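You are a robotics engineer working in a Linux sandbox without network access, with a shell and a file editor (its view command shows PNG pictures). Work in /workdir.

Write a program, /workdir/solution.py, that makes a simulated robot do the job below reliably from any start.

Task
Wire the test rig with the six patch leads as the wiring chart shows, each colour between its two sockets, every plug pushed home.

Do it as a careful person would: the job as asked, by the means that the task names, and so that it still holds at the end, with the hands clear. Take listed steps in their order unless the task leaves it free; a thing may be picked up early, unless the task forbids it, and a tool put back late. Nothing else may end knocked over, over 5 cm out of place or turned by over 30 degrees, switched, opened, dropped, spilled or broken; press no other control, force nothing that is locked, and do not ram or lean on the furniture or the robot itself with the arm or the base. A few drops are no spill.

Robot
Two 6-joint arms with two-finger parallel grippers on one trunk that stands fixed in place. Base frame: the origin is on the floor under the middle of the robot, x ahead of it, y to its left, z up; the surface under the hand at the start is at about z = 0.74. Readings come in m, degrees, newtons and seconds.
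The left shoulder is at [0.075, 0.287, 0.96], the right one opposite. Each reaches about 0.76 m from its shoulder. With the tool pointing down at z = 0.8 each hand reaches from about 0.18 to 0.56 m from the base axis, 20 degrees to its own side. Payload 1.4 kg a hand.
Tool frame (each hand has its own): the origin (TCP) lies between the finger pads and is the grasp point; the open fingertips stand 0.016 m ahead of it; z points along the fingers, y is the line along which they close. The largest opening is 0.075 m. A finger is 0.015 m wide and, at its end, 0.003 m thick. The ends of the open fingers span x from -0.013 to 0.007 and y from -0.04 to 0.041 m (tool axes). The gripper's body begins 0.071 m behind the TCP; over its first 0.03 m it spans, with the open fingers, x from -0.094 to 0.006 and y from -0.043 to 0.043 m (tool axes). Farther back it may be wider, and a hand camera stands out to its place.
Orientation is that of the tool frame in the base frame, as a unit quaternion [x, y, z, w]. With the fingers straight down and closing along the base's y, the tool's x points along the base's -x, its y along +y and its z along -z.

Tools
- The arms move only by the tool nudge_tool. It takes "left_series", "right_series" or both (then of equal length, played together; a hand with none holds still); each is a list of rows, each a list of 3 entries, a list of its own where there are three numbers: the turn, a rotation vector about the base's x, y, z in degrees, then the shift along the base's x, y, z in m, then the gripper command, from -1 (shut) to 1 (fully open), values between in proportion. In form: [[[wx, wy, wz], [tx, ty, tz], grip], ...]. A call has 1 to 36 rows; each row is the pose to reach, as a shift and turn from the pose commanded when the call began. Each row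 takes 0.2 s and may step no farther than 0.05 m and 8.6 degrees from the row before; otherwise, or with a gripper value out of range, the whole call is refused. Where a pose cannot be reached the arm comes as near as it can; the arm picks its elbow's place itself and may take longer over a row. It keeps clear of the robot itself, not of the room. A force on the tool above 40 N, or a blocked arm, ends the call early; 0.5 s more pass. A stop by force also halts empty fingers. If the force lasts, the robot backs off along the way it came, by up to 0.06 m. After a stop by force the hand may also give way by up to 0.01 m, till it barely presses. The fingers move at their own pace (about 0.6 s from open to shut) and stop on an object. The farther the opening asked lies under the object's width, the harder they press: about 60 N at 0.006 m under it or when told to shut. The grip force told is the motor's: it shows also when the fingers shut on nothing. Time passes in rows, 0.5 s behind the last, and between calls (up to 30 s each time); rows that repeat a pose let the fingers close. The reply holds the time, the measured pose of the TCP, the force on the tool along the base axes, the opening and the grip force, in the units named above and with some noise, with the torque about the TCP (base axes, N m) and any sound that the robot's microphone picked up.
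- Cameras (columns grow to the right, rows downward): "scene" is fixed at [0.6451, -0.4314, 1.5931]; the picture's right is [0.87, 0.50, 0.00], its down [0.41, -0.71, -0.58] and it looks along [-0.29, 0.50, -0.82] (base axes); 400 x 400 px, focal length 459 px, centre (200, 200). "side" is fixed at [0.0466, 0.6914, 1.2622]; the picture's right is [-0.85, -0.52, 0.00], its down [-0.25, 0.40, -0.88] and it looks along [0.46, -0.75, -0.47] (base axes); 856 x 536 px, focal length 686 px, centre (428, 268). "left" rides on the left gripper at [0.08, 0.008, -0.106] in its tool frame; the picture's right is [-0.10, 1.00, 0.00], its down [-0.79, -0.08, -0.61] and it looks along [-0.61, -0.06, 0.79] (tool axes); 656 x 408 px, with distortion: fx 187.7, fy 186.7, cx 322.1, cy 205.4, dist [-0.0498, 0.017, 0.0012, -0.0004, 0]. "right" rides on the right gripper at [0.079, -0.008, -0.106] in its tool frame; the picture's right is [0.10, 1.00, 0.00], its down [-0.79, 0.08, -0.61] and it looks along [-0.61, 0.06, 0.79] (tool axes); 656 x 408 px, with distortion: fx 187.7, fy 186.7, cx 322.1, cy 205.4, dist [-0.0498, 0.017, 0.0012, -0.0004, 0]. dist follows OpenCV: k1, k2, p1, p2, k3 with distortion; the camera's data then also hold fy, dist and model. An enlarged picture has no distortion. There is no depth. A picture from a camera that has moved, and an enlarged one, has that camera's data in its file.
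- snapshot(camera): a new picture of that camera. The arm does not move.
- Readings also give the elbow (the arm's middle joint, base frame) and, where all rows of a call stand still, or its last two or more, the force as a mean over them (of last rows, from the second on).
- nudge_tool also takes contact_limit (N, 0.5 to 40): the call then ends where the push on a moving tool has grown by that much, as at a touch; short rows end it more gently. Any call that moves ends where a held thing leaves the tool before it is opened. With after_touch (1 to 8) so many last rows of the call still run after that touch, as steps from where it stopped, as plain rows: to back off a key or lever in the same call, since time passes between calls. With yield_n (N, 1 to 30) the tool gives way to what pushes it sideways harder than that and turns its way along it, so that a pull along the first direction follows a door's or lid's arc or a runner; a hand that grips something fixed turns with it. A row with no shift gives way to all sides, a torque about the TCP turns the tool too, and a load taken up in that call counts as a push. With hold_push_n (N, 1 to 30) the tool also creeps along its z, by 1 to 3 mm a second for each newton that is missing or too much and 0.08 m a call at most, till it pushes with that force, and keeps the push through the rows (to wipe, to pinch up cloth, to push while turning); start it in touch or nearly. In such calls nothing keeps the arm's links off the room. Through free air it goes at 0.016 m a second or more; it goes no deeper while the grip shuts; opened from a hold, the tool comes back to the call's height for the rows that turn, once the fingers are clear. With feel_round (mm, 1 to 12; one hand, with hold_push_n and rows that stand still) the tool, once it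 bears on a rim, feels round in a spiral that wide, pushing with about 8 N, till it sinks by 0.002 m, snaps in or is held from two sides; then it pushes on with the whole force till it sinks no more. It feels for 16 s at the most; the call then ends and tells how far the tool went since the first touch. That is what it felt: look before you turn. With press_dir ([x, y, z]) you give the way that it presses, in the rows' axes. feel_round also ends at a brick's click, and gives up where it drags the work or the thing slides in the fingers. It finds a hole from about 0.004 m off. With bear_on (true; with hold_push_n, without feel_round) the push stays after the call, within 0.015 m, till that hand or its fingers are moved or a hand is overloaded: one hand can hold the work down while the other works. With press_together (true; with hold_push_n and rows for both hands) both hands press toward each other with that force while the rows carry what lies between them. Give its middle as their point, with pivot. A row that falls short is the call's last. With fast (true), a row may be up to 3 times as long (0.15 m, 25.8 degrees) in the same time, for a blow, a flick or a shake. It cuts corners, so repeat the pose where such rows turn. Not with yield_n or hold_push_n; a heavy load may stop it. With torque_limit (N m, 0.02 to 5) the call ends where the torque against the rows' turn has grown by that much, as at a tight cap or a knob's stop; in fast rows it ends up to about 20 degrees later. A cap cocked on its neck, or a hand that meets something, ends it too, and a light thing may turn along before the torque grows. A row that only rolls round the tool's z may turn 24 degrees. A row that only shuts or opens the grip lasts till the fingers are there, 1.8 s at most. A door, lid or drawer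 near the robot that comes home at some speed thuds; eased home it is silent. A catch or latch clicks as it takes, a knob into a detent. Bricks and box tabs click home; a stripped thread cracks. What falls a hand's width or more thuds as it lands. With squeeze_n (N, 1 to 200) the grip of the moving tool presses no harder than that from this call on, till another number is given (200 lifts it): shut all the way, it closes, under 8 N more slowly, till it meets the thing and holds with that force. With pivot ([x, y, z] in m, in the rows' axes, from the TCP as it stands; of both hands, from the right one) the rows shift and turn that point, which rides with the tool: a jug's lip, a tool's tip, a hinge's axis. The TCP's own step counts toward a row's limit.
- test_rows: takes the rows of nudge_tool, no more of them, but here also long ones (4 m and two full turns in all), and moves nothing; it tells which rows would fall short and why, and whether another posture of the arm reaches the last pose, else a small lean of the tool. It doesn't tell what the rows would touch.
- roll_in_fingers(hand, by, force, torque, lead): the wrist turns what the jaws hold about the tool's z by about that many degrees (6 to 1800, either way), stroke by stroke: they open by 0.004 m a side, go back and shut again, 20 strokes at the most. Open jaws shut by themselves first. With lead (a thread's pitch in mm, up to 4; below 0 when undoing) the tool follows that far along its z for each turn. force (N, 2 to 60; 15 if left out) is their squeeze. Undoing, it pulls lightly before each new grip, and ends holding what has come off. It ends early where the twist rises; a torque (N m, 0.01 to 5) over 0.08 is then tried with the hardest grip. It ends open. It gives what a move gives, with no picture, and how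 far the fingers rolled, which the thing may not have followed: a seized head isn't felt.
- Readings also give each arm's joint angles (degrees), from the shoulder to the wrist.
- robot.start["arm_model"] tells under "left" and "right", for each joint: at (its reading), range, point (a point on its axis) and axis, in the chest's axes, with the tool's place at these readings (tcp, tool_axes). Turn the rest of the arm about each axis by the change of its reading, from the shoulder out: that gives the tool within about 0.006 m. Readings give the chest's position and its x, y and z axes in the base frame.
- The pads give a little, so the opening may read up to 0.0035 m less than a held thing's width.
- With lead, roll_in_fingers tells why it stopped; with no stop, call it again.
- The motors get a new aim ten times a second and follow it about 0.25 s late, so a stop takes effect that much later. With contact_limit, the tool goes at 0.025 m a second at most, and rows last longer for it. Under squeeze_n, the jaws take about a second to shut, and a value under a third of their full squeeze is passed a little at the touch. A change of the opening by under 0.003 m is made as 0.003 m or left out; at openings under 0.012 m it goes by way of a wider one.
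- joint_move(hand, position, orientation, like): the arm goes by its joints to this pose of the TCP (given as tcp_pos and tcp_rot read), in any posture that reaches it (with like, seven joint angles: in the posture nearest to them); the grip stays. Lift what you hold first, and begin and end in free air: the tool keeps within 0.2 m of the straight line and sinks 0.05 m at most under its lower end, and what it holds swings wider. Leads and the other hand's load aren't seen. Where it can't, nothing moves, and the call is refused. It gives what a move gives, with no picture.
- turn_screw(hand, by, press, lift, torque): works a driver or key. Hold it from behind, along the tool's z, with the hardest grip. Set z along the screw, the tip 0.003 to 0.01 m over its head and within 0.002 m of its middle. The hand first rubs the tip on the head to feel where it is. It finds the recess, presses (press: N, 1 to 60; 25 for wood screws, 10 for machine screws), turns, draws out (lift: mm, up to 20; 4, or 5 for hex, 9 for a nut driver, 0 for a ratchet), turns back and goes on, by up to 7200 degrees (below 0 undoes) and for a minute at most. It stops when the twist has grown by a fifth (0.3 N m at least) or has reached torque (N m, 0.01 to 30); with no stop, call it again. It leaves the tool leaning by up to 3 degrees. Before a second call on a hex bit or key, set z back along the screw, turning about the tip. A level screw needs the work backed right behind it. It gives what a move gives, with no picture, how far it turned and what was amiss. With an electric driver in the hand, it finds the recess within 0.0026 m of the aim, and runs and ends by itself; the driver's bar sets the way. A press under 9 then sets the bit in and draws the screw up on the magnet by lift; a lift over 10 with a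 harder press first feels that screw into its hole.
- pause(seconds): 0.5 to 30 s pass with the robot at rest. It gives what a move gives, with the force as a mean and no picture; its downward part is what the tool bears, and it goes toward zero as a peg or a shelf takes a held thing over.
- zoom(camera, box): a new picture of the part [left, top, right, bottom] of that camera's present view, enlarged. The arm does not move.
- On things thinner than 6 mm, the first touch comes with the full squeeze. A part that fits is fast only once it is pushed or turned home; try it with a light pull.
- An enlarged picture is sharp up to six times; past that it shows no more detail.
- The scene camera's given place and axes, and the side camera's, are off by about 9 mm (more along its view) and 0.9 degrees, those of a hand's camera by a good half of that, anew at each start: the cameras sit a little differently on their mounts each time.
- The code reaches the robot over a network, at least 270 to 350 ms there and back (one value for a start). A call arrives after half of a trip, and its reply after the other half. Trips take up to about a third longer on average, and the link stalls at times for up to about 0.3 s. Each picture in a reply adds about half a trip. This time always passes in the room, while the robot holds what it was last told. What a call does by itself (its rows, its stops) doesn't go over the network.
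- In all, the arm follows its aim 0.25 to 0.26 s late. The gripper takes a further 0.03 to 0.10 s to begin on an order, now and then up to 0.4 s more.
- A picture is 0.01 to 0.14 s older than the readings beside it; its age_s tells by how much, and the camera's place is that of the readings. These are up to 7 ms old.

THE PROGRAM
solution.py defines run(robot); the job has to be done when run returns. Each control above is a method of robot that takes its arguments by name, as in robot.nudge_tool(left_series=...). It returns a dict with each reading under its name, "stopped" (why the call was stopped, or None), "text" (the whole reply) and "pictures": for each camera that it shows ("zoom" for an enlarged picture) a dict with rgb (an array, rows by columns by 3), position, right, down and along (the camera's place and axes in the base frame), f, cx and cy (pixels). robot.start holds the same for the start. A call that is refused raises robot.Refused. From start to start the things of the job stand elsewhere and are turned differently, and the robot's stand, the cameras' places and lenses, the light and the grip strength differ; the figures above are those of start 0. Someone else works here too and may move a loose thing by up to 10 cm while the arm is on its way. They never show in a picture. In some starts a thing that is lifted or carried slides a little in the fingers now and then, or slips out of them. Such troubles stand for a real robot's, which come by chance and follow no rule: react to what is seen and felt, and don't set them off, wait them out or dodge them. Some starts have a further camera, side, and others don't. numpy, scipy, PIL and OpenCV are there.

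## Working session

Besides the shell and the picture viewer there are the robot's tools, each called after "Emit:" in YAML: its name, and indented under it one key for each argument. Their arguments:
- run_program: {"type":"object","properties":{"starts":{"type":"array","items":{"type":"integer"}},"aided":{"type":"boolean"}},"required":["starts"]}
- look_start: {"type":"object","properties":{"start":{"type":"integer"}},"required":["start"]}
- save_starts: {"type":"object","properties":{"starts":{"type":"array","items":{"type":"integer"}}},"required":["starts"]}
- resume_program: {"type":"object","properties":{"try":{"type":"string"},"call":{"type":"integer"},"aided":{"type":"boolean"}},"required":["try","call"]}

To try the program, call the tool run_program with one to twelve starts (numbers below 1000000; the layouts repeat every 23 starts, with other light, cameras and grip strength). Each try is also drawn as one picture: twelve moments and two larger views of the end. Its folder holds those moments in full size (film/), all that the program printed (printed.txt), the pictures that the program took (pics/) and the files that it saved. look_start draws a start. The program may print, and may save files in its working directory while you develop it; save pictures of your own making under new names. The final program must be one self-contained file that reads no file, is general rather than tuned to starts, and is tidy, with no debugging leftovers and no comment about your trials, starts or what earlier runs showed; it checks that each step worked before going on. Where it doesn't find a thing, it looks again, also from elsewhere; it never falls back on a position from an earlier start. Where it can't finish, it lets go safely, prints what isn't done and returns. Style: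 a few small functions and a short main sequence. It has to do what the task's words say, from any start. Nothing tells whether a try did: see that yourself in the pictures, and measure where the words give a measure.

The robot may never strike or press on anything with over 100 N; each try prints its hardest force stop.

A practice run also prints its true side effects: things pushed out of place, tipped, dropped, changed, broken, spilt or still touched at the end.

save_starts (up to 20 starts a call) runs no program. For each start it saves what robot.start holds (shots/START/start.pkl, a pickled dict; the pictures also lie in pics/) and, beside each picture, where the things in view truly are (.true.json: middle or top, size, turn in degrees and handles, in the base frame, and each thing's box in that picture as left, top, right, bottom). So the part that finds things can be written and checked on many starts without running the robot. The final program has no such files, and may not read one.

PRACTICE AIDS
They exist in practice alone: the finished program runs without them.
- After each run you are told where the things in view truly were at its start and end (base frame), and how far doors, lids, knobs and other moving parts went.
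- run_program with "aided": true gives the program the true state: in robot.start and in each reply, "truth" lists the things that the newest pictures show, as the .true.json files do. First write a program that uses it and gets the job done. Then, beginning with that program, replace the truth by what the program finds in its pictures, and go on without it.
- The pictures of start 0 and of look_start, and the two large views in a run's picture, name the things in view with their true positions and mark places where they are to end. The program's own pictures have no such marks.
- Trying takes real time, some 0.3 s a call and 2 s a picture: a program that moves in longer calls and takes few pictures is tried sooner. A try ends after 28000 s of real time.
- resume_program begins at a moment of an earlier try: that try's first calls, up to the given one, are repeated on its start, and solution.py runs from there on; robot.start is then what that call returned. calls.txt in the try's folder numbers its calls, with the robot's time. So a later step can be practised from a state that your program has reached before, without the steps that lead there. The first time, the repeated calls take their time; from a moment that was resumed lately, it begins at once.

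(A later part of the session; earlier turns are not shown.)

```bash
cd /workdir && wc -l dev/p*.py dev/dbg.py && cat dev/p1.py
```

```text
  542 dev/p1.py
  107 dev/p2.py
  349 dev/p3.py
   52 dev/p4.py
   91 dev/dbg.py
 1141 total
import functools
import itertools

import cv2
import numpy as np
from scipy.optimize import least_squares
from scipy.spatial.transform import Rotation

X, Y, Z = np.eye(3)
SIDE = {"left": 1, "right": -1}
OTHER = {"left": "right", "right": "left"}

# The arms: link lengths, the TCP as seen from the wrist, joint ranges and the joints' dead bands.
UPPER_ARM, FOREARM, WRIST, ELBOW_BEND, TRUNK_RADIUS = 0.264, 0.2523, 0.074, 13.77, 0.125
LINKS = (0 * X, 0.02 * X, UPPER_ARM * Z, FOREARM * Z, WRIST * Z, 0 * X)
HINGES = (Z, Y, Y, Y, -X, Z)
TOOL = np.array([0.044, 0.0, 0.1663])
JOINT_MIN = np.array([-148, -88, 25, -88, -88, -118])
JOINT_MAX = np.array([148, 118, 175, 88, 88, 118])
DEAD_BAND = np.array([0.25, 0.75, 0.5, 0.5, 0.3, 0.35])
BACKLASH = np.array([0.15, 0.05, 0.01, 0.03, 0.05, 0.045])
GEAR_GIVE = np.array([0.0, 0.045, 0.04, 0.53, 0.87, 0.0])
MOTOR_GIVE = np.degrees(1 / np.array([80, 80, 80, 10, 10, 10]))

# A hand: its openings; a finger's slanted edge (x) and thickness at places along the tool's z; and points
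# on the fingers, the gripper's body and the camera.
FULL_OPENING, OPEN, SHUT = 0.075, 0.022, 0.0
FINGER = np.array([(0.0165, -0.003, 0.003), (0.0, -0.02, 0.006), (-0.02, -0.044, 0.015), (-0.055, -0.094, 0.034)])
HAND_POINTS = np.array([(x, side * (OPEN / 2 + thick), z) for z, back, thick in [*FINGER, *(FINGER[1:] + FINGER[:-1]) / 2]
                        for x in (0.006, back / 2, back) for side in (1, -1)]
                       + [(x, y, z) for x, z in ((-0.094, -0.1), (0.06, -0.09), (0.11, -0.1)) for y in (-0.03, 0.03)])

# What is unknown of an arm, with its usual size: joint zeros (degrees), the shift (mm) and turn
# (degrees) of the camera on its mount, and the shift and tilt of the arm's base.
ERROR_SPREAD = np.array([1.5, 0.6, 0.6, 1.5, 2.0, 1.5] + [4.0] * 3 + [0.35] * 3 + [0.7, 2.0, 0.7] + [0.4, 1.0, 0.01])

# The rig: its sockets in the plane of the box tops, x away from the robot and y to the left.
SOCKETS = {
    "supply +": (0.064, 0.178), "supply -": (0.064, 0.142), "monitor video": (0.064, 0.056),
    "speaker left": (0.064, -0.030), "speaker right": (0.064, -0.074),
    "ammeter in": (0.0, 0.178), "ammeter out": (0.0, 0.142), "5 V": (0.0, 0.078), "0 V": (0.0, 0.039),
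    "video": (0.0, 0.0), "right": (0.0, -0.039), "left": (0.0, -0.078),
}
SOCKET_POINTS = np.array([(x, y, 0.0) for x, y in SOCKETS.values()])
RIG_MIDDLE = np.array([0.032, 0.05, 0.0])
RIG_HEIGHT, RIG_HALF, CHART_FOOT, STANDING_PLUG = 0.036, np.array([0.075, 0.15, 0.0]), 0.15, 0.046
TABLE_GUESS = 0.74
GREY_PATCH = np.array([[(x, y, 0.0) for y in (-0.058, -0.02, 0.02, 0.058)] for x in (-0.006, 0.0, 0.006, 0.012)])
GREY_PATCH_COLOUR = np.array([0.53, 0.54, 0.58])


# ---------------------------------------------------------------- geometry

def dot(a, b):
    return np.sum(a * b, axis=-1)


def distance(a, b):
    return np.linalg.norm(a - b, axis=-1)


def unit(v):
    return np.asarray(v, float) / np.linalg.norm(v, axis=-1, keepdims=True)


def heading(degrees):
    return np.multiply.outer(np.cos(np.radians(degrees)), X) + np.multiply.outer(np.sin(np.radians(degrees)), Y)


def turn(degrees):
    return Rotation.from_rotvec(degrees, degrees=True).as_matrix()


def turn_between(start, end):
    return Rotation.from_matrix(end @ start.T).as_rotvec(degrees=True)


def axes(x, z):
    return np.stack([x, np.cross(z, x), z], axis=-1)


def leaning(yaw, lean):
    """Tool axes with the camera's side toward yaw, the fingers tipped from straight down toward it by lean."""
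    c, s = np.cos(np.radians(lean))[..., None], np.sin(np.radians(lean))[..., None]
    return axes(c * heading(yaw) + s * Z, s * heading(yaw) - c * Z)


def arm_base(hand):
    return np.array([0.06, 0.3 * SIDE[hand], 0.96])


def inverse_kinematics(hand, place, rot):
    wrist, along, across = place - rot @ TOOL - arm_base(hand), rot[..., 2], rot[..., 0]
    swing = np.arctan2(wrist[..., 1], wrist[..., 0])
    out, side = heading(np.degrees(swing)), heading(np.degrees(swing) + 90)
    pitch = np.arctan2(dot(along, out), -along[..., 2]) - np.pi / 2
    u, v = dot(wrist, out) - 0.02 - WRIST * np.cos(pitch), wrist[..., 2] - WRIST * np.sin(pitch)
    bend = np.arccos(np.clip((u * u + v * v - UPPER_ARM ** 2 - FOREARM ** 2) / (2 * UPPER_ARM * FOREARM), -1, 1))
    rise = np.arctan2(v, u) + np.arctan2(FOREARM * np.sin(bend), UPPER_ARM + FOREARM * np.cos(bend))
    unrolled = np.sin(pitch)[..., None] * out - np.cos(pitch)[..., None] * Z
    roll = np.arctan2(dot(np.cross(unrolled, across), along), dot(unrolled, across))
    angles = [swing, np.pi / 2 - rise, bend, rise - bend - pitch, np.arcsin(dot(along, side).clip(-1, 1)), roll]
    return np.degrees(np.stack(angles, -1)) + [0, 0, ELBOW_BEND, -ELBOW_BEND, 0, 0]


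def chain(hand, joints):
    """The tool's place and axes, and each joint's place and axis, for one or many sets of joint angles."""
    angles = joints - np.array([0, 0, ELBOW_BEND, -ELBOW_BEND, 0, 0])
    place, rot, points, hinges = arm_base(hand) + 0 * angles[..., :3], np.eye(3), [], []
    for j, (link, hinge) in enumerate(zip(LINKS, HINGES)):
        place = place + rot @ link
        rot = rot @ turn(angles[..., j, None] * hinge)
        points.append(place)
        hinges.append(rot @ hinge)
    return place + rot @ TOOL, rot, np.stack(points, -2), np.stack(hinges, -2)


def forward_kinematics(hand, joints):
    return chain(hand, joints)[:2]


def levers(hand, joints, point, force):
    """The torque about each joint of a force at a point."""
    points, hinges = chain(hand, joints)[2:]
    return dot(np.cross(point[..., None, :] - points, force), hinges)


def sag(hand, joints):
    """How far each joint gives under the arm's own weight, beyond what it reads."""
    place, rot, points, hinges = chain(hand, joints)
    masses = ((1.3, points[..., 1:3, :].mean(axis=-2), 1), (1.0, points[..., 2:4, :].mean(axis=-2), 2),
              (0.45, points[..., 3, :], 2), (0.4, points[..., 4, :], 3), (0.9, place + rot @ [-0.04, 0.0, -0.09], 5))
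    return GEAR_GIVE * sum(dot(np.cross(middle[..., None, :] - points, -9.8 * mass * Z), hinges) * (np.arange(6) <= last)
                           for mass, middle, last in masses)


def joint_margin(hand, place, rot):
    joints = inverse_kinematics(hand, place, rot)
    return np.minimum(joints - JOINT_MIN, JOINT_MAX - joints).min(axis=-1)


def choices(*ranges):
    """All combinations of the ranges' values, as one array for each range."""
    return [each.ravel() for each in np.meshgrid(*ranges)]


def carried(points, place, rot):
    """Points given in the tool's axes, in the base frame, for one or many poses of the tool."""
    return place[..., None, :] + points @ np.swapaxes(rot, -1, -2)


class View:
    """A picture with the place and axes of the camera that took it."""

    def __init__(self, picture, place=None, rot=None):
        self.picture, self.rgb, self.focal, self.fingers = picture, picture["rgb"], picture["f"], []
        self.centre = np.array([picture["cx"], picture["cy"]]) - 0.5
        self.place = np.asarray(picture["position"]) if place is None else place
        self.rot = np.column_stack([picture["right"], picture["down"], picture["along"]]) if rot is None else rot

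    def pixels(self, points):
        local = (points - self.place) @ self.rot
        return self.centre + self.focal * local[..., :2] / np.maximum(local[..., 2:], 1e-3)

    def relative(self, place, rot):
        """This view in the axes of a tool at this pose."""
        view = View(self.picture, (self.place - place) @ rot, rot.T @ self.rot)
        view.fingers = self.fingers
        return view

    def at_level(self, points, level):
        """Where the lines of sight through the points reach this height."""
        rays = points - self.place
        return self.place + rays * (level - self.place[2]) / rays[..., 2:]

    def sample(self, image, points):
        at = self.pixels(points).astype(np.float32)
        return cv2.remap(image, at[..., 0], at[..., 1], cv2.INTER_LINEAR)


def grid(middle, half_x, half_y, step, rot=np.eye(3)):
    xs, ys = (np.arange(-round(h / step), round(h / step) + 1) * step for h in (half_x, half_y))
    return middle + xs[:, None, None] * rot[:, 0] + ys[None, :, None] * rot[:, 1]


# ---------------------------------------------------------------- finding the rig

def ring_match(view, points, step):
    """How much the picture looks like a socket's white ring at each point of a level grid."""
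    radius = np.linalg.norm(grid(np.zeros(3), 0.009, 0.009, step), axis=2)
    ring = cv2.GaussianBlur(((radius > 0.0032) & (radius < 0.007)).astype(np.float32), (0, 0), 0.7)
    grey = view.sample(view.rgb, points).min(axis=2).astype(np.float32)
    return np.pad(cv2.matchTemplate(grey, ring, cv2.TM_CCOEFF_NORMED), len(ring) // 2)


def match_pattern(found):
    """Pairs (socket, found ring) of the largest set of rings that lies like the rig's sockets."""
    rings, sockets, best = found @ [1, 1j, 0], SOCKET_POINTS @ [1, 1j, 0], []
    for i, j in itertools.combinations(range(len(sockets)), 2):
        if abs(sockets[j] - sockets[i]) < 0.1:
            continue
        scale = (rings[None] - rings[:, None]) / (sockets[j] - sockets[i])
        for a, b in np.argwhere(abs(scale - 1) < 0.45):
            gaps = abs((rings[a] + scale[a, b] * (sockets - sockets[i]))[:, None] - rings)
            pairs = [(k, gap.argmin()) for k, gap in enumerate(gaps) if gap.min() < 0.007]
            best = max(best, pairs, key=len)
    return best


def resect(view, points, pixels):
    """The view moved to where it shows the points at these pixels."""
    def moved(change):
        return View(view.picture, view.place + change[:3], turn(change[3:] * 100) @ view.rot)
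    return moved(least_squares(lambda change: (moved(change).pixels(points) - pixels).ravel(), np.zeros(6),
                               loss="soft_l1", f_scale=0.1).x)


def ring_middle(view, near, rot=np.eye(3)):
    """The exact middle of the socket's ring near this point, and how well it matches."""
    step = 0.00025
    points = grid(near, 0.013, 0.013, step, rot)
    match = ring_match(view, points, step)
    i, j = np.clip(np.unravel_index(match.argmax(), match.shape), 1, len(match) - 2)
    shift = [0.5 * (a - c) / min(a + c - 2 * b, -1e-6) for a, b, c in (match[i - 1:i + 2, j], match[i, j - 1:j + 2])]
    return points[i, j] + step * rot[:, :2] @ shift, match[i, j]


def view_in_rig(view, near):
    """The view with its place and axes in the rig's own frame, or None if too few sockets show."""
    points = grid(near, 0.2, 0.32, 0.001)
    match = ring_match(view, points, 0.001)
    found = points[(match == cv2.dilate(match, np.ones((11, 11)))) & (match > 0.6)]
    pairs = match_pattern(found)
    if len(pairs) < 8:
        return None
    sockets, rings = SOCKET_POINTS[[k for k, _ in pairs]], found[[k for _, k in pairs]]
    inside = View(view.picture, view.place - rings.mean(axis=0) + sockets.mean(axis=0), view.rot)
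    inside = resect(inside, sockets, view.pixels(rings))
    middles, matches = map(np.array, zip(*(ring_middle(inside, socket) for socket in sockets)))
    clear = matches > 0.87
    if clear.sum() < 6 or np.ptp(sockets[clear, 0]) == 0:
        return None
    return resect(inside, sockets[clear], inside.pixels(middles[clear]))


# ---------------------------------------------------------------- the robot

class Arm:
    """One arm: what was last commanded and read, and the errors between its readings and its true pose."""

    def __init__(self, name, start):
        self.name, self.lens = name, start["pictures"][name]
        self.reading, self.slack, self.errors = None, np.zeros(6), np.zeros(len(ERROR_SPREAD))
        self.casts, self.plug = [], None
        self.read(start)
        self.command, self.opening = self.reading, self.width
        place, rot = forward_kinematics(name, self.reading)
        camera = View(self.lens)
        self.mount = rot.T @ (camera.place - place), rot.T @ camera.rot

    def read(self, reply):
        rot = Rotation.from_quat(reply[self.name + "_tcp_rot"]).as_matrix()
        reading = inverse_kinematics(self.name, np.array(reply[self.name + "_tcp_pos"]), rot)
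        if self.reading is not None:
            self.slack = np.clip(self.slack + (reading - self.reading) / BACKLASH.clip(0.1), -1, 1)
        self.reading, self.width = reading, reply[self.name + "_grip_width"]

    def loaded(self, reading):
        return reading + sag(self.name, reading) - BACKLASH * self.slack

    def tool(self, joints, errors):
        place, rot = forward_kinematics(self.name, joints + errors[:6])
        base, tilt = arm_base(self.name), turn(errors[15:])
        return base + errors[12:15] / 1000 + (place - base) @ tilt.T, tilt @ rot

    def camera(self, joints, errors):
        place, rot = self.tool(joints, errors)
        return place + rot @ (self.mount[0] + errors[6:9] / 1000), rot @ turn(errors[9:12]) @ self.mount[1]

    def pose(self):
        return self.tool(self.loaded(self.reading), self.errors)

    def pose_at(self, readings):
        return self.tool(readings + sag(self.name, readings), self.errors)

    def joints_for(self, place, rot):
        """The readings at which the tool truly has this pose."""
        base, tilt = arm_base(self.name), turn(self.errors[15:])
        joints = inverse_kinematics(self.name, base + (place - base - self.errors[12:15] / 1000) @ tilt, tilt.T @ rot)
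        return joints - self.errors[:6] - sag(self.name, joints - self.errors[:6])

    def margin(self, place, rot):
        """How many degrees the joints are from their ends, or the wrist from the trunk, at this pose."""
        joints = inverse_kinematics(self.name, place, rot) - self.errors[:6]
        from_trunk = np.linalg.norm((place - rot @ (TOOL + WRIST * Z))[..., :2], axis=-1) - TRUNK_RADIUS
        return np.minimum(np.minimum(joints - JOINT_MIN, JOINT_MAX - joints).min(axis=-1), 400 * from_trunk)

    def route(self, place, rot, count, detour=0 * Z):
        """Poses along a line to this pose, bulging by the detour, with the wrist turning as its joints allow."""
        parts = np.arange(1, count + 1)[:, None] / count
        start, bulge = self.pose()[0], np.minimum(1, 4 * np.minimum(parts, 1 - parts))
        rots = self.pose_at(self.reading + parts * (self.joints_for(place, rot) - self.reading))[1]
        return start + parts * (place - start) + bulge * detour, rots

    def commands(self, places, rots):
        """Joint commands for these poses that lead the joints by as much as their friction holds them back."""
        band, way = DEAD_BAND + BACKLASH, self.joints_for(places, rots)
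        at = self.reading - BACKLASH * self.slack
        lead = np.clip(self.command - at, -band, band)
        strain, path = self.command - at - lead, []
        for k, joints in enumerate(way):
            lead, at = np.clip(lead + 5 * (joints - at), -band, band), joints
            path.append(joints + lead + strain * max(0, 1 - 2 * (k + 1) / len(way)))
        return path

    def finger_parts(self):
        """The corners of blocks that make up the fingers."""
        inner = self.width / 2 - 0.0003
        return carried(np.array([[(x, side * y, z) for z, back, thick in FINGER[k:k + 2] for x in (0.006, back)
                                  for y in (inner, inner + thick)] for side in (1, -1) for k in range(3)]), *self.pose())

    def view(self, picture):
        """The picture with the camera's true pose; the camera's given pose serves as a new reading."""
        camera = View(picture)
        rot = camera.rot @ self.mount[1].T
        self.reading = inverse_kinematics(self.name, camera.place - rot @ self.mount[0], rot)
        return View(picture, *self.camera(self.loaded(self.reading), self.errors))

    def holds(self):
        """Whether the fingers are shut on a plug's body."""
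        return self.opening == SHUT and 0.008 < self.width < 0.0135

    def row(self, joints, opening):
        (start, start_rot), (place, rot) = (forward_kinematics(self.name, q) for q in (self.command, joints))
        return [turn_between(start_rot, rot).tolist(), (place - start).tolist(), 2 * opening / FULL_OPENING - 1]

    def allowed(self, path):
        places, rots = forward_kinematics(self.name, np.array([self.command] + path))
        turns = Rotation.from_matrix(rots[1:] @ np.swapaxes(rots[:-1], 1, 2)).magnitude()
        return np.linalg.norm(np.diff(places, axis=0), axis=1).max() <= 0.045 and np.degrees(turns.max()) <= 8.2


class Bench:
    """The robot at the bench: moves, pictures, and the rig's place."""

    def __init__(self, robot):
        self.robot = robot
        self.arms = {name: Arm(name, robot.start) for name in SIDE}
        self.sightings, self.rig, self.wired, self.last_seen, self.false_plugs = [], None, {}, {}, []

    def play(self, paths):
        """Runs the arms through lists of joint commands of equal length; tells whether they got through."""
        count = len(next(iter(paths.values())))
        for first in range(0, count, 36):
            parts = {self.arms[name]: path[first:first + 36] for name, path in paths.items()}
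            series = {arm.name + "_series": [arm.row(q, arm.opening) for q in part] for arm, part in parts.items()}
            self.reply = self.robot.nudge_tool(**series)
            if notes(self.reply) or self.reply["stopped"]: log("NOTE", self.reply["time"], self.reply["stopped"], notes(self.reply))  #D
            for arm in self.arms.values():
                arm.read(self.reply)
            failed = [arm for arm in parts if self.reply["stopped"] or arm.name + " hand out of reach" in self.reply["text"]]
            for arm, part in parts.items():
                arm.command = arm.reading if arm in failed else part[-1]
            if failed:
                return False
        return True

    def follow(self, routes, least=2):
        """Runs the arms along routes, which give a wanted number of poses, in at least so many rows."""
        for count in range(least, 100):
            paths = {name: self.arms[name].commands(*route(count)) for name, route in routes.items()}
            if all(self.arms[name].allowed(path) for name, path in paths.items()):
                return self.play(paths)
        log("NO ROUTE")  #D
        return False

    def move(self, name, pose, step=0.03):
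        """Takes a hand straight to a pose."""
        arm = self.arms[name]
        return self.follow({name: functools.partial(arm.route, *pose)}, int(distance(arm.pose()[0], pose[0]) / step) + 2)

    def shift(self, name, offset, step=0.03):
        place, rot = self.arms[name].pose()
        return self.move(name, (place + offset, rot), step)

    def settle(self, name, pose, within=0.0015):
        """Moves a hand to a pose and corrects it till it is there; tells how far off it stays."""
        for _ in range(3):
            self.move(name, pose, 0.012)
            error = distance(*(carried(0.025 * Z, *each) for each in (pose, self.arms[name].pose())))
            if error < within:
                break
        return error

    def travel(self, **goals):
        """Takes the named hands to their poses by ways that keep clear of the things on the bench."""
        def cost(arm, route):
            poses = route(14)
            return (np.mean(np.maximum(0.07 - self.clearance(*poses), 0) ** 2) * 100
                    + max(3 - arm.margin(*poses).min(), 0) + 0.03 * np.linalg.norm(route.keywords["detour"]))

        return self.follow({name: min((functools.partial(self.arms[name].route, *goal, detour=up * Z - back * X)
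                                       for up in (0, 0.03, 0.06, 0.1) for back in (0, 0.04, 0.08, -0.04)),
                                      key=functools.partial(cost, self.arms[name]))
                            for name, goal in goals.items()})

    def bring(self, name, pose):
        """Takes a hand to a pose, with the other one out of its way."""
        other = OTHER[name]
        if distance(self.arms[other].pose()[0], parked(other)[0]) > 0.03:
            self.travel(**{other: parked(other)})
        return self.travel(**{name: pose})

    def strain(self, name, places, rots, margin=12, gap=0.03):
        """0 for poses with this margin at the joints and this gap round the hand; 1 or more for those with none."""
        return (np.maximum(1 - self.arms[name].margin(places, rots) / margin, 0) ** 2
                + np.maximum(1 - self.clearance(places, rots) / gap, 0) ** 2)

    def clearance(self, places, rots):
        """How far a hand at these poses stays from the boxes, the standing plugs, the chart and the table."""
        points = self.to_rig(carried(HAND_POINTS, places, rots))
        height = points[..., 2] + RIG_HEIGHT
        beside = np.maximum(abs(points - RIG_MIDDLE) - RIG_HALF, 0) * [1, 1, 0]
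        gaps = [height + 0.02, CHART_FOOT + 0.25 * height - points[..., 0],
                np.linalg.norm(beside + points.clip(0) * Z, axis=-1)]
        for socket in self.wired:
            gaps.append(distance(points, [*SOCKETS[socket], 0] + points.clip(0, STANDING_PLUG) * Z) - 0.007)
        return np.min(gaps, axis=(0, -1))

    def grip(self, name, opening):
        arm = self.arms[name]
        arm.opening = opening
        self.play({name: [arm.command] * 2})
        return arm.width

    def look(self, name, point, half):
        """An enlarged picture from a hand's camera, reaching this far to each side of the point."""
        arm = self.arms[name]
        whole = View(arm.lens, *arm.camera(arm.loaded(arm.reading), arm.errors))
        size = np.array(whole.rgb.shape[1::-1])
        reach = np.clip(whole.focal * half / max((point - whole.place) @ whole.rot[:, 2], 0.05), 34, size[1] / 2)
        middle = np.clip(whole.pixels(point), reach, size - reach)
        box = np.round([*(middle - reach), *(middle + reach)]).astype(int).tolist()
        picture = self.robot.zoom(camera=name, box=box)["pictures"]["zoom"]
        if arm.casts:
            picture["rgb"] = (picture["rgb"] / np.median(arm.casts, axis=0)).astype(np.float32)
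        view = arm.view(picture)
        view.fingers = [cv2.convexHull(view.pixels(corners).round().astype(np.int32))
                        for each in self.arms.values() for corners in each.finger_parts()
                        if ((corners - view.place) @ view.rot[:, 2]).min() > 0.02]
        return view

    def from_rig(self, points):
        return points @ turn(self.rig[3] * Z).T + self.rig[:3]

    def to_rig(self, points):
        return (points - self.rig[:3]) @ turn(self.rig[3] * Z)

    def socket(self, name):
        return self.from_rig(np.array([*SOCKETS[name], 0.0]))

    def on_table(self, point):
        """The point at the height of a lying plug's axis."""
        return np.array([point[0], point[1], self.rig[2] - RIG_HEIGHT + PLUG_RADIUS])

    def sight_rig(self, name, near, half):
        view = view_in_rig(self.look(name, near, half), near)
        if view is None:
            return False
        arm = self.arms[name]
        joints = arm.loaded(arm.reading)
        self.sightings.append((arm, joints, view.place, view.rot))
        grey = np.median(view.sample(view.rgb, GREY_PATCH), axis=(0, 1)) / GREY_PATCH_COLOUR
        arm.casts.append(grey / grey[1] * (np.median(arm.casts, axis=0) if arm.casts else 1))
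        if self.rig is None:
            place, rot = arm.camera(joints, arm.errors)
            yaw = turn_between(view.rot, rot)[2]
            self.rig = np.r_[place - rot @ view.rot.T @ view.place, yaw]
        return True

    def calibrate(self):
        """Fits the rig's place and both arms' errors to all sightings of the rig."""
        seen = {arm: [np.array(column) for column in zip(*(s[1:] for s in self.sightings if s[0] is arm))]
                for arm in self.arms.values()}

        def misfit(values):
            rig_rot, parts = turn(values[3] * Z), []
            for (arm, columns), errors in zip(seen.items(), values[4:].reshape(2, -1)):
                parts.append(errors / ERROR_SPREAD)
                if columns:
                    joints, seen_place, seen_rot = columns
                    place, rot = arm.camera(joints, errors)
                    gap = place + 0.13 * rot[..., 2] - (seen_place + 0.13 * seen_rot[..., 2]) @ rig_rot.T - values[:3]
                    twist = Rotation.from_matrix(rot @ np.swapaxes(rig_rot @ seen_rot, 1, 2)).as_rotvec(degrees=True)
                    parts += [np.arcsinh(gap.ravel() / 0.0008) * 2, np.arcsinh(twist.ravel() / 0.14) * 2]
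            return np.concatenate(parts + [[(values[2] - TABLE_GUESS - RIG_HEIGHT) / 0.002]])

        fit = least_squares(misfit, np.concatenate([self.rig] + [arm.errors for arm in seen]), method="lm")
        self.rig = fit.x[:4]
        for arm, errors in zip(seen, fit.x[4:].reshape(2, -1)):
            arm.errors = errors
        return np.sqrt(np.mean(fit.fun ** 2))


def parked(name):
    return np.array([0.3, 0.32 * SIDE[name], 0.98]), leaning(180, 0)


def looking_at(point, rot, away):
    """The tool's pose that has the point in its camera's view, clear of the fingers."""
    return point - rot @ (np.array([0.08, 0.0, -0.106]) + away * unit([-0.25, 0.0, 0.97])), rot


def survey_poses(arm, point, count):
    """Poses that see the point from postures as unlike each other as can be."""
    poses = []
    for yaw, lean, tilt, away in itertools.product(range(0, 360, 15), range(-45, 31, 15), (-22, 0, 22), (0.24, 0.31)):
        place, rot = looking_at(point, leaning(yaw, lean) @ turn(tilt * X), away)
        corners = carried(HAND_POINTS, place, rot)
        if joint_margin(arm.name, place, rot) > 6 and corners[:, 2].min() > 0.85 and corners[:, 0].max() < point[0] + 0.1:
            poses.append((place, rot))
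    joints, chosen = np.array([arm.joints_for(*pose) for pose in poses]), [arm.reading]
    for _ in range(count):
        gaps = np.linalg.norm((joints[:, None] - chosen) * [1.5, 1, 1, 1, 1, 0.6], axis=2)
        chosen.append(joints[gaps.min(axis=1).argmax()])
    chosen = sorted(chosen[1:], key=lambda q: q[5] * SIDE[arm.name])
    return [arm.pose_at(q) for q in chosen]


def survey_rig(bench):
    """Finds the rig, then looks at it from several sides with each hand to learn the arms' errors."""
    near = np.array([0.48, 0.03, TABLE_GUESS + RIG_HEIGHT])
    for name, side in SIDE.items():
        bench.arms[name].opening = SHUT
        bench.move(OTHER[name], parked(OTHER[name]), 0.04)
        bench.move(name, looking_at(near, leaning(180 - side * 20, -20), 0.34), 0.04)
        if bench.sight_rig(name, near, 0.22):
            near = bench.from_rig(RIG_MIDDLE)
        for pose in survey_poses(bench.arms[name], near, 7):
            bench.move(name, pose, 0.04)
            bench.sight_rig(name, near, 0.14)
    return bench.calibrate()
```

```bash
cd /workdir && cat dev/p2.py dev/p4.py dev/dbg.py dev/r.sh dev/ov.sh dev/lo.py
```

```text
# ---------------------------------------------------------------- seeing plugs

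# A plug: its pin, and the radius of its body at distances behind the body's front.
PIN_LENGTH, PLUG_RADIUS, BODY_LENGTH = 0.016, 0.00625, 0.03
PROFILE = np.array([[0.0, 0.00625], [0.027, 0.00625], [0.03, 0.0045], [0.0301, 0.0033], [0.038, 0.0023]])

# The leads' colours: for hue (degrees), saturation and the logarithm of brightness, the values at which
# a pixel begins to count, counts fully, still counts fully, and counts no more.
ANY = (-1000, -999, 999, 1000)
COLOURS = {
    "red": ((-30, -20, 8, 16), (0.4, 0.65, 2, 3), (3.2, 3.8, 9, 10)),
    "orange": ((12, 18, 34, 40), (0.55, 0.8, 2, 3), (3.4, 4.0, 9, 10)),
    "yellow": ((36, 42, 64, 72), (0.4, 0.7, 2, 3), (3.4, 4.0, 9, 10)),
    "blue": ((195, 208, 245, 255), (0.35, 0.6, 2, 3), (3.2, 3.8, 9, 10)),
    "white": (ANY, (-2, -1, 0.1, 0.21), (4.5, 5.1, 9, 10)),
    "black": (ANY, (-2, -1, 0.5, 0.8), (-2, -1, 3.75, 4.75)),
}


def likeness(view, colour):
    """From 0 to 1, how much each pixel has this lead's colour; unknown where a finger is in the way."""
    hue, saturation, value = cv2.split(cv2.cvtColor(cv2.GaussianBlur(np.float32(view.rgb), (0, 0), 0.8), cv2.COLOR_RGB2HSV))
    channels = (hue + 60) % 360 - 60, saturation, np.log(value + 1)
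    seen = np.float32(np.min([np.interp(c, ends, (0, 1, 1, 0)) for c, ends in zip(channels, COLOURS[colour])], axis=0))
    for outline in view.fingers:
        cv2.fillConvexPoly(seen, outline, np.nan)
    return seen


def plug_template(degrees, step):
    """A lying plug seen from above: 1 on it, below 0 beside it, with the body's middle in the middle."""
    points = grid(np.zeros(3), 0.026, 0.026, step)
    behind, aside = BODY_LENGTH / 2 - points @ heading(degrees), abs(points @ heading(degrees + 90))
    inside = (behind > 0) & (behind < 0.04) & (aside < np.interp(behind, *PROFILE.T))
    near = (behind > -0.008) & (behind < 0.038) & (aside < PLUG_RADIUS + 0.004) & ~inside
    return (inside / inside.sum() - near / near.sum()).astype(np.float32)


def lying_plugs(view, seen, middle, half):
    """What looks like a plug lying level round this point, as (match, body's middle, pin's direction), best first."""
    step, angles = 0.001, np.arange(0, 360, 10)
    points = grid(middle, half, half, step)
    flat = np.nan_to_num(view.sample(seen, points))
    matches = np.array([cv2.filter2D(flat, -1, plug_template(angle, step)) for angle in angles])
    best = matches.max(axis=0)
    peaks = np.argwhere((best == cv2.dilate(best, np.ones((17, 17)))) & (best > 0.45))
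    return sorted(((best[i, j], points[i, j], heading(angles[matches[:, i, j].argmax()])) for i, j in peaks),
                  key=lambda found: -found[0])


def outline(fronts, ways, eye):
    """Points on the outline of a plug's body as seen from the eye, the last eight on its front, and their normals."""
    toward = unit(eye - fronts)
    aside, facing = unit(np.cross(ways, toward)), dot(ways, toward)[..., None]
    onward, outward = np.cross(toward, aside), -np.sign(facing) * np.cross(aside, ways)
    pairs = [(fronts - behind * ways + PLUG_RADIUS * side, side)
             for side in (aside, -aside) for behind in np.linspace(0.002, 0.025, 12)]
    pairs += [(fronts + PLUG_RADIUS * (np.cos(angle) * outward + np.sin(angle) * aside),
               unit(np.cos(angle) * onward + abs(facing) * np.sin(angle) * aside))
              for angle in np.radians([-50, -42, -34, -26, 26, 34, 42, 50])]
    return [np.stack(column, axis=-2) for column in zip(*pairs)]


def body_match(view, seen, fronts, ways):
    """For many guesses of a plug's pose, from -1 to 1, how well the colour lies inside the outline and not outside."""
    points, normals = outline(fronts, ways, view.place)
    inside, outside = (view.sample(seen, points + gap * normals) for gap in (-0.0013, 0.0013))
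    match = np.nan_to_num(np.where(np.isnan(outside), np.minimum(2 * inside - 1, 0), 2 * inside - outside - 1))
    tail = np.nan_to_num(2 * view.sample(seen, fronts[:, None] - np.array([[0.033], [0.037]]) * ways[:, None]) - 1)
    return 0.6 * match[:, :-8].mean(axis=1) + 0.3 * match[:, -8:].mean(axis=1) + 0.1 * tail.mean(axis=1)


def edges(view, seen, points, normals, reach):
    """Planes through the camera and the colour's edge near each point, and how sharp each edge is."""
    offsets = np.arange(-reach - 0.0008, reach + 0.00081, 0.0001)
    rows = view.sample(seen, points[:, None] + offsets[:, None] * normals[:, None])
    drop = np.nan_to_num(np.lib.stride_tricks.sliding_window_view(rows, 17, axis=1) @ np.sign(np.arange(8, -9, -1)) / 8)
    found = points + offsets[8:-8][drop.argmax(axis=1), None] * normals
    rays = unit(found - view.place)
    return normals - rays * dot(normals, rays)[:, None], np.clip(3 * drop.max(axis=1) - 0.6, 0, 1)


def fit_plug(views, colour, fronts, ways, doubt, known):
    """The plug's front and direction that fit the views, and the shares of its sides and front that were found.

    It starts from the best of many guesses, each with its doubt; known(front, way) gives further misfits in mm."""
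    seen = [likeness(view, colour) for view in views]
    best = np.argmax(np.mean([body_match(view, image, fronts, ways) for view, image in zip(views, seen)], axis=0) - doubt)
    front, way = fronts[best], ways[best]
    for reach in (0.0025, 0.0015, 0.001):
        found = [edges(view, image, *outline(front, way, view.place), reach) for view, image in zip(views, seen)]
        planes, sharp = map(np.array, zip(*found))

        def gaps(values):
            return 1000 * dot(planes, [outline(values[:3], unit(values[3:]), view.place)[0] - view.place for view in views])

        def misfit(values):
            return np.r_[(np.arcsinh(3 * gaps(values)) / 3 * sharp).ravel(), known(values[:3], unit(values[3:])),
                         20 * (values - np.r_[front, 0.03 * way])]

        values = least_squares(misfit, np.r_[front, 0.03 * way], method="lm", max_nfev=100).x
        front, way = values[:3], unit(values[3:])
    good = (abs(gaps(values)) < 0.6) & (sharp > 0.3)
    overlay(views, seen, front, way, colour)  #D
    return front, way, good[:, :-8].mean(), good[:, -8:].mean()


# ---------------------------------------------------------------- the job

WIRING = {
    "yellow": ("video", "monitor video"), "black": ("0 V", "supply -"), "blue": ("right", "speaker right"),
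    "white": ("left", "speaker left"), "orange": ("5 V", "ammeter out"), "red": ("ammeter in", "supply +"),
}


def connect(bench, colour, socket):
    """Puts a loose plug of this colour into the socket."""
    side = "left" if bench.last_seen.get(colour, Y)[1] > 0 else "right"
    name = min(SIDE, key=lambda hand: stance(bench, hand, socket)[0] + 0.15 * (hand != side))
    _, degrees, yaw = stance(bench, name, socket)
    log('==', bench.reply['time'], colour, socket, name, _, degrees, yaw, bench.socket(socket))  #D
    hand = fetch(bench, name, colour)
    if hand != name:
        bench.last_seen[colour] = lay_down(bench, hand, name)
        require(fetch(bench, name, colour) == name, "the plug is out of reach")
    near = bench.socket(socket) * [1, 1, 0] + [-0.16, 0, 0.88]
    regrip(bench, name, colour, end_on(degrees), near)
    bench.last_seen[colour] = bench.on_table(bench.arms[name].pose()[0])
    press_home(bench, name, colour, yaw, *enter(bench, name, colour, socket, yaw))
    bench.wired[socket] = colour
    scene(bench, bench.socket(socket) - 0.06 * X, 0.25)  #D


def let_go(bench):
    """After a setback: frees the hands, laying down what one of them holds."""
    holders = [name for name, arm in bench.arms.items() if arm.opening == SHUT and arm.width > 0.002]
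    for name, arm in bench.arms.items():
        if name not in holders[:1]:
            bench.grip(name, OPEN)
            bench.move(name, backed(arm.pose(), 0.04))
    for name in holders[:1]:
        lay_down(bench, name, name)


def wire(bench, colour, socket):
    for _ in range(4):
        try:
            return connect(bench, colour, socket)
        except Setback as setback:
            print(f"{colour} plug for {socket}: {setback}")
            log('SETBACK', bench.reply['time'], setback); scene(bench, bench.from_rig(-0.08 * X), 0.3)  #D
            let_go(bench)


def finish(bench):
    bench.travel(**{name: parked(name) for name in SIDE})
    scene(bench, bench.from_rig(RIG_MIDDLE), 0.2)  #D


import pickle, time
LOG=open('log.txt','w')
def log(*a):
    print(*[np.round(x,4).tolist() if isinstance(x,(np.ndarray,np.floating)) else x for x in a],file=LOG,flush=True)
def fixed(robot,cam,point,half):
    v=View(robot.start['pictures'][cam]) if cam in robot.start['pictures'] else View(robot.snapshot(camera=cam)['pictures'][cam])
    size=np.array(v.rgb.shape[1::-1]); r=np.clip(v.focal*half/((point-v.place)@v.rot[:,2]),20,size[1]/2); m=np.clip(v.pixels(point),r,size-r)
    return robot.zoom(camera=cam,box=np.round([*(m-r),*(m+r)]).astype(int).tolist())
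def state(b,name,tag=''):
    a=b.arms[name]; r=b.reply
    log(tag,r['time'],name,a.pose()[0],'F',r[name+'_force'],'T',r[name+'_ft_torque'],'w',a.width,r[name+'_grasp_force'],'cmd-q',(a.command-a.reading).round(2),r['stopped'] or '',[l for l in r['text'].split('\n') if not l.startswith(('left_','right_','chest','time','left joints','right joints'))] or '')
def keep(b,fn='bench.pkl'):
    pickle.dump(dict(rig=b.rig,arms={n:(a.errors,a.mount,a.command,a.opening,a.casts,a.plug) for n,a in b.arms.items()},sight=[(s[0].name,)+s[1:] for s in b.sightings]),open(fn,'wb'))
def restore(robot,fn):
    d=pickle.load(open(fn,'rb'))
    for n in ('left','right','side','scene'):
        robot.start.setdefault('pictures',{})[n]=robot.snapshot(camera=n)['pictures'][n]
    robot.start.update({k:v for k,v in robot.pause(seconds=0.5).items() if k!='pictures'})
    b=Bench(robot); b.rig=d['rig']; b.reply=robot.start
    for n,a in b.arms.items(): a.errors,a.mount,a.command,a.opening,a.casts,a.plug=(d['arms'][n]+(None,))[:6]
    b.sightings=[(b.arms[s[0]],)+s[1:] for s in d['sight']]
    return b
def true_plugs(reply,colour):
    out=[]
    for t in reply.get('truth',[]):
        if t['name']==colour+' plug':
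            u=heading(t['yaw']-90); out.append((np.array(t['centre'])+0.009*u,u))
    return out
def tr(b,colour,tag='',name=None,cam='side'):
    r=b.robot.snapshot(camera=cam)
    ts=[t for t in r.get('truth',[]) if t['name']==colour+' plug']
    log('  truth',tag,[(t['centre'],t['yaw'],t.get('tilt')) for t in ts], b.arms[name].pose()[0] if name else '', b.arms[name].width if name else '')
def level(b): return b.rig[2]-RIG_HEIGHT+PLUG_RADIUS
def qfind(b,name,colour,near,half=0.08,move=True):
    near=np.array([near[0],near[1],level(b)]); z=level(b)
    if move:
        poses=[looking_at(near,leaning(180+SIDE[name]*y,l),0.22) for y in (0,-30,30,-60) for l in (-10,-25,5)]
        b.move(**{name:max(poses,key=lambda p:min(joint_margin(name,*p),15))})
    v=b.look(name,near,half); out=[]
    for m,f,u in lying_plugs(v,colour,near,half):
        out.append(fit_plug([v],[likeness(v.rgb,colour)],f,u,lambda f,u:[3000*(f[2]-z),100*u[2]]))
    log('found',[(f.round(4).tolist(),u.round(2).tolist(),q) for f,u,q in out])
    return out
def watch(b,name,point,yaws=None,leans=(-45,-35,-55),dist=0.26):
    yaws=yaws or (110,100,120,90,130,140)
    for y in yaws:
        for l in leans:
            p=looking_at(point,leaning(180+SIDE[name]*(y-180),l),dist)
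            if joint_margin(name,*p)>4 and above_things(*p,0.775):
                b.move(**{name:p}); return True
    log('no watch pose')

SHOT=[0]
def overlay(views,seen,f,u,tag=''):
    ims=[]
    for v,sn in zip(views,seen):
        im=np.ascontiguousarray(np.clip(v.rgb*1.25,0,255).astype(np.uint8)[...,::-1])
        cs,_=cv2.findContours(np.isnan(sn).astype(np.uint8),cv2.RETR_EXTERNAL,cv2.CHAIN_APPROX_SIMPLE); cv2.drawContours(im,[c for c in cs if len(c)>8],-1,(255,0,255),1)
        if f is not None:
            for p in v.pixels(np.vstack([outline(f,u,v.place)[0],f+u*PIN_LENGTH,f-u*0.03])): cv2.circle(im,tuple(np.clip(np.round(p),-999,999).astype(int).tolist()),2,(0,255,0),-1)
        ims.append(im[:,122:534])
    SHOT[0]+=1; cv2.imwrite('o%03d_%s.jpg'%(SHOT[0],tag),np.hstack(ims)); pickle.dump(([(dict(v.picture,rgb=cv2.imencode('.jpg',np.clip(v.rgb*0.85,0,255).astype(np.uint8),[1,95])[1]),v.place,v.rot) for v in views],f,u),open('o%03d.pkl'%SHOT[0],'wb'))
def torques(b,name):
    a=b.arms[name]; p,R,pts,hs=chain(name,a.reading); F,T=np.array(b.reply[name+'_force']),np.array(b.reply[name+'_ft_torque'])
    return dot(np.cross(p-pts,F)+T,hs)

def notes(r): return [l for l in r['text'].split('\n') if not l.startswith(('left_','right_','chest','time','left joints','right joints','stops so far'))]

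def scene(b,point,half):
    v=View(b.robot.start['pictures']['scene']); size=np.array(v.rgb.shape[1::-1]); r=np.clip(v.focal*half/((point-v.place)@v.rot[:,2]),20,size[1]/2); m=np.clip(v.pixels(point),r,size-r)
    im=b.robot.zoom(camera='scene',box=np.round([*(m-r),*(m+r)]).astype(int).tolist())['pictures']['zoom']['rgb']
    SHOT[0]+=1; cv2.imwrite('o%03d_scene.jpg'%SHOT[0],im[...,::-1])
CALLS=[0]
class Counted:
    def __init__(s,r): s.r=r; s.start=r.start; s.Refused=r.Refused
    def __getattr__(s,n):
        f=getattr(s.r,n)
        def g(**k): CALLS[0]+=1; return f(**k)
        return g
def save(b,tag):
    d={k:v for k,v in b.__dict__.items() if k!='robot'}; pickle.dump((d_plain(d),b.robot.start['pictures'],CALLS[0]),open(f'state_{CALLS[0]}.pkl','wb')); log('STATE',CALLS[0],tag)
def d_plain(d):
    d=dict(d); d['arms']={n:a.__dict__ for n,a in d['arms'].items()}; d['sightings']=[(s[0].name,)+s[1:] for s in d['sightings']]; return d
def load(robot,fn):
    d,pics,CALLS[0]=pickle.load(open(fn,'rb')); robot.start['pictures']=pics
    b=Bench.__new__(Bench); arms={}
    for n,x in d['arms'].items(): arms[n]=Arm.__new__(Arm); arms[n].__dict__.update(x)
    b.__dict__.update(d); b.arms=arms; b.robot=robot; b.sightings=[(arms[s[0]],)+s[1:] for s in d['sightings']]
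    return b
#!/bin/bash
# r.sh [state.pkl] [sockets...] : build a dev solution that resumes from a state (or '-' for a fresh start)
cd /workdir; S=$1; shift
cat > /tmp/m.py <<EOF


def run(robot):
    robot=Counted(robot); np.set_printoptions(suppress=True,precision=3,linewidth=200,legacy='1.25')
    if '$S'=='-':
        b=Bench(robot); log('calib',survey_rig(b),b.rig); survey_table(b); save(b,'surveyed')
    else: b=load(robot,'/workdir/runs/$S')
    left=${1:-12}
    for colour in WIRING:
        for socket in WIRING[colour]:
            if socket not in b.wired and left:
                wire(b,colour,socket); save(b,socket); left-=1
    if left or len(b.wired)==12: finish(b)
EOF
dev/mk.sh dev/p1.py dev/p2.py dev/p3.py dev/p4.py dev/dbg.py /tmp/m.py
#!/bin/bash
# ov.sh cols scale pattern... : montage of files in run dir D
cd /workdir; D=${D:-$(ls -td runs/*/ | head -1)}; c=$1; s=$2; shift 2; fs=""; for p in "$@"; do fs="$fs $(ls $D/$p)"; done; python3 dev/mont.py v/a.png $c $s $fs
import pickle,os
os.chdir('/tmp')
exec(open('/workdir/dev/p1.py').read()+open('/workdir/dev/p2.py').read())
def overlay(*a): pass
def log(*a): pass
def lo(fn):
    vs,f,u=pickle.load(open(fn,'rb'))[:3]; out=[]
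    for pic,p,r,*rest in vs:
        pic=dict(pic,rgb=cv2.imdecode(pic['rgb'],1).astype(np.float32)/0.85); v=View(pic,p,r); v.fingers=rest[0] if rest else []; out.append(v)
    return out,f,u
def strip(v,f,u,colour,step=0.0002):
    aside=unit(np.cross(u,v.place-f)); pts=grid(f-0.012*u,0.034,0.012,step,np.column_stack([u,aside,aside]))
    a=np.clip(v.sample(v.rgb,pts),0,255).astype(np.uint8)[...,::-1]; b=np.repeat((np.nan_to_num(v.sample(likeness(v,colour),pts))*255).astype(np.uint8)[...,None],3,2)
    for im in (a,b):
        for k in (-1,1): im[::4,round(60+k*31.25)]=(0,255,0)
        im[230,::4]=(0,255,0)
    return np.hstack([a,b])
```

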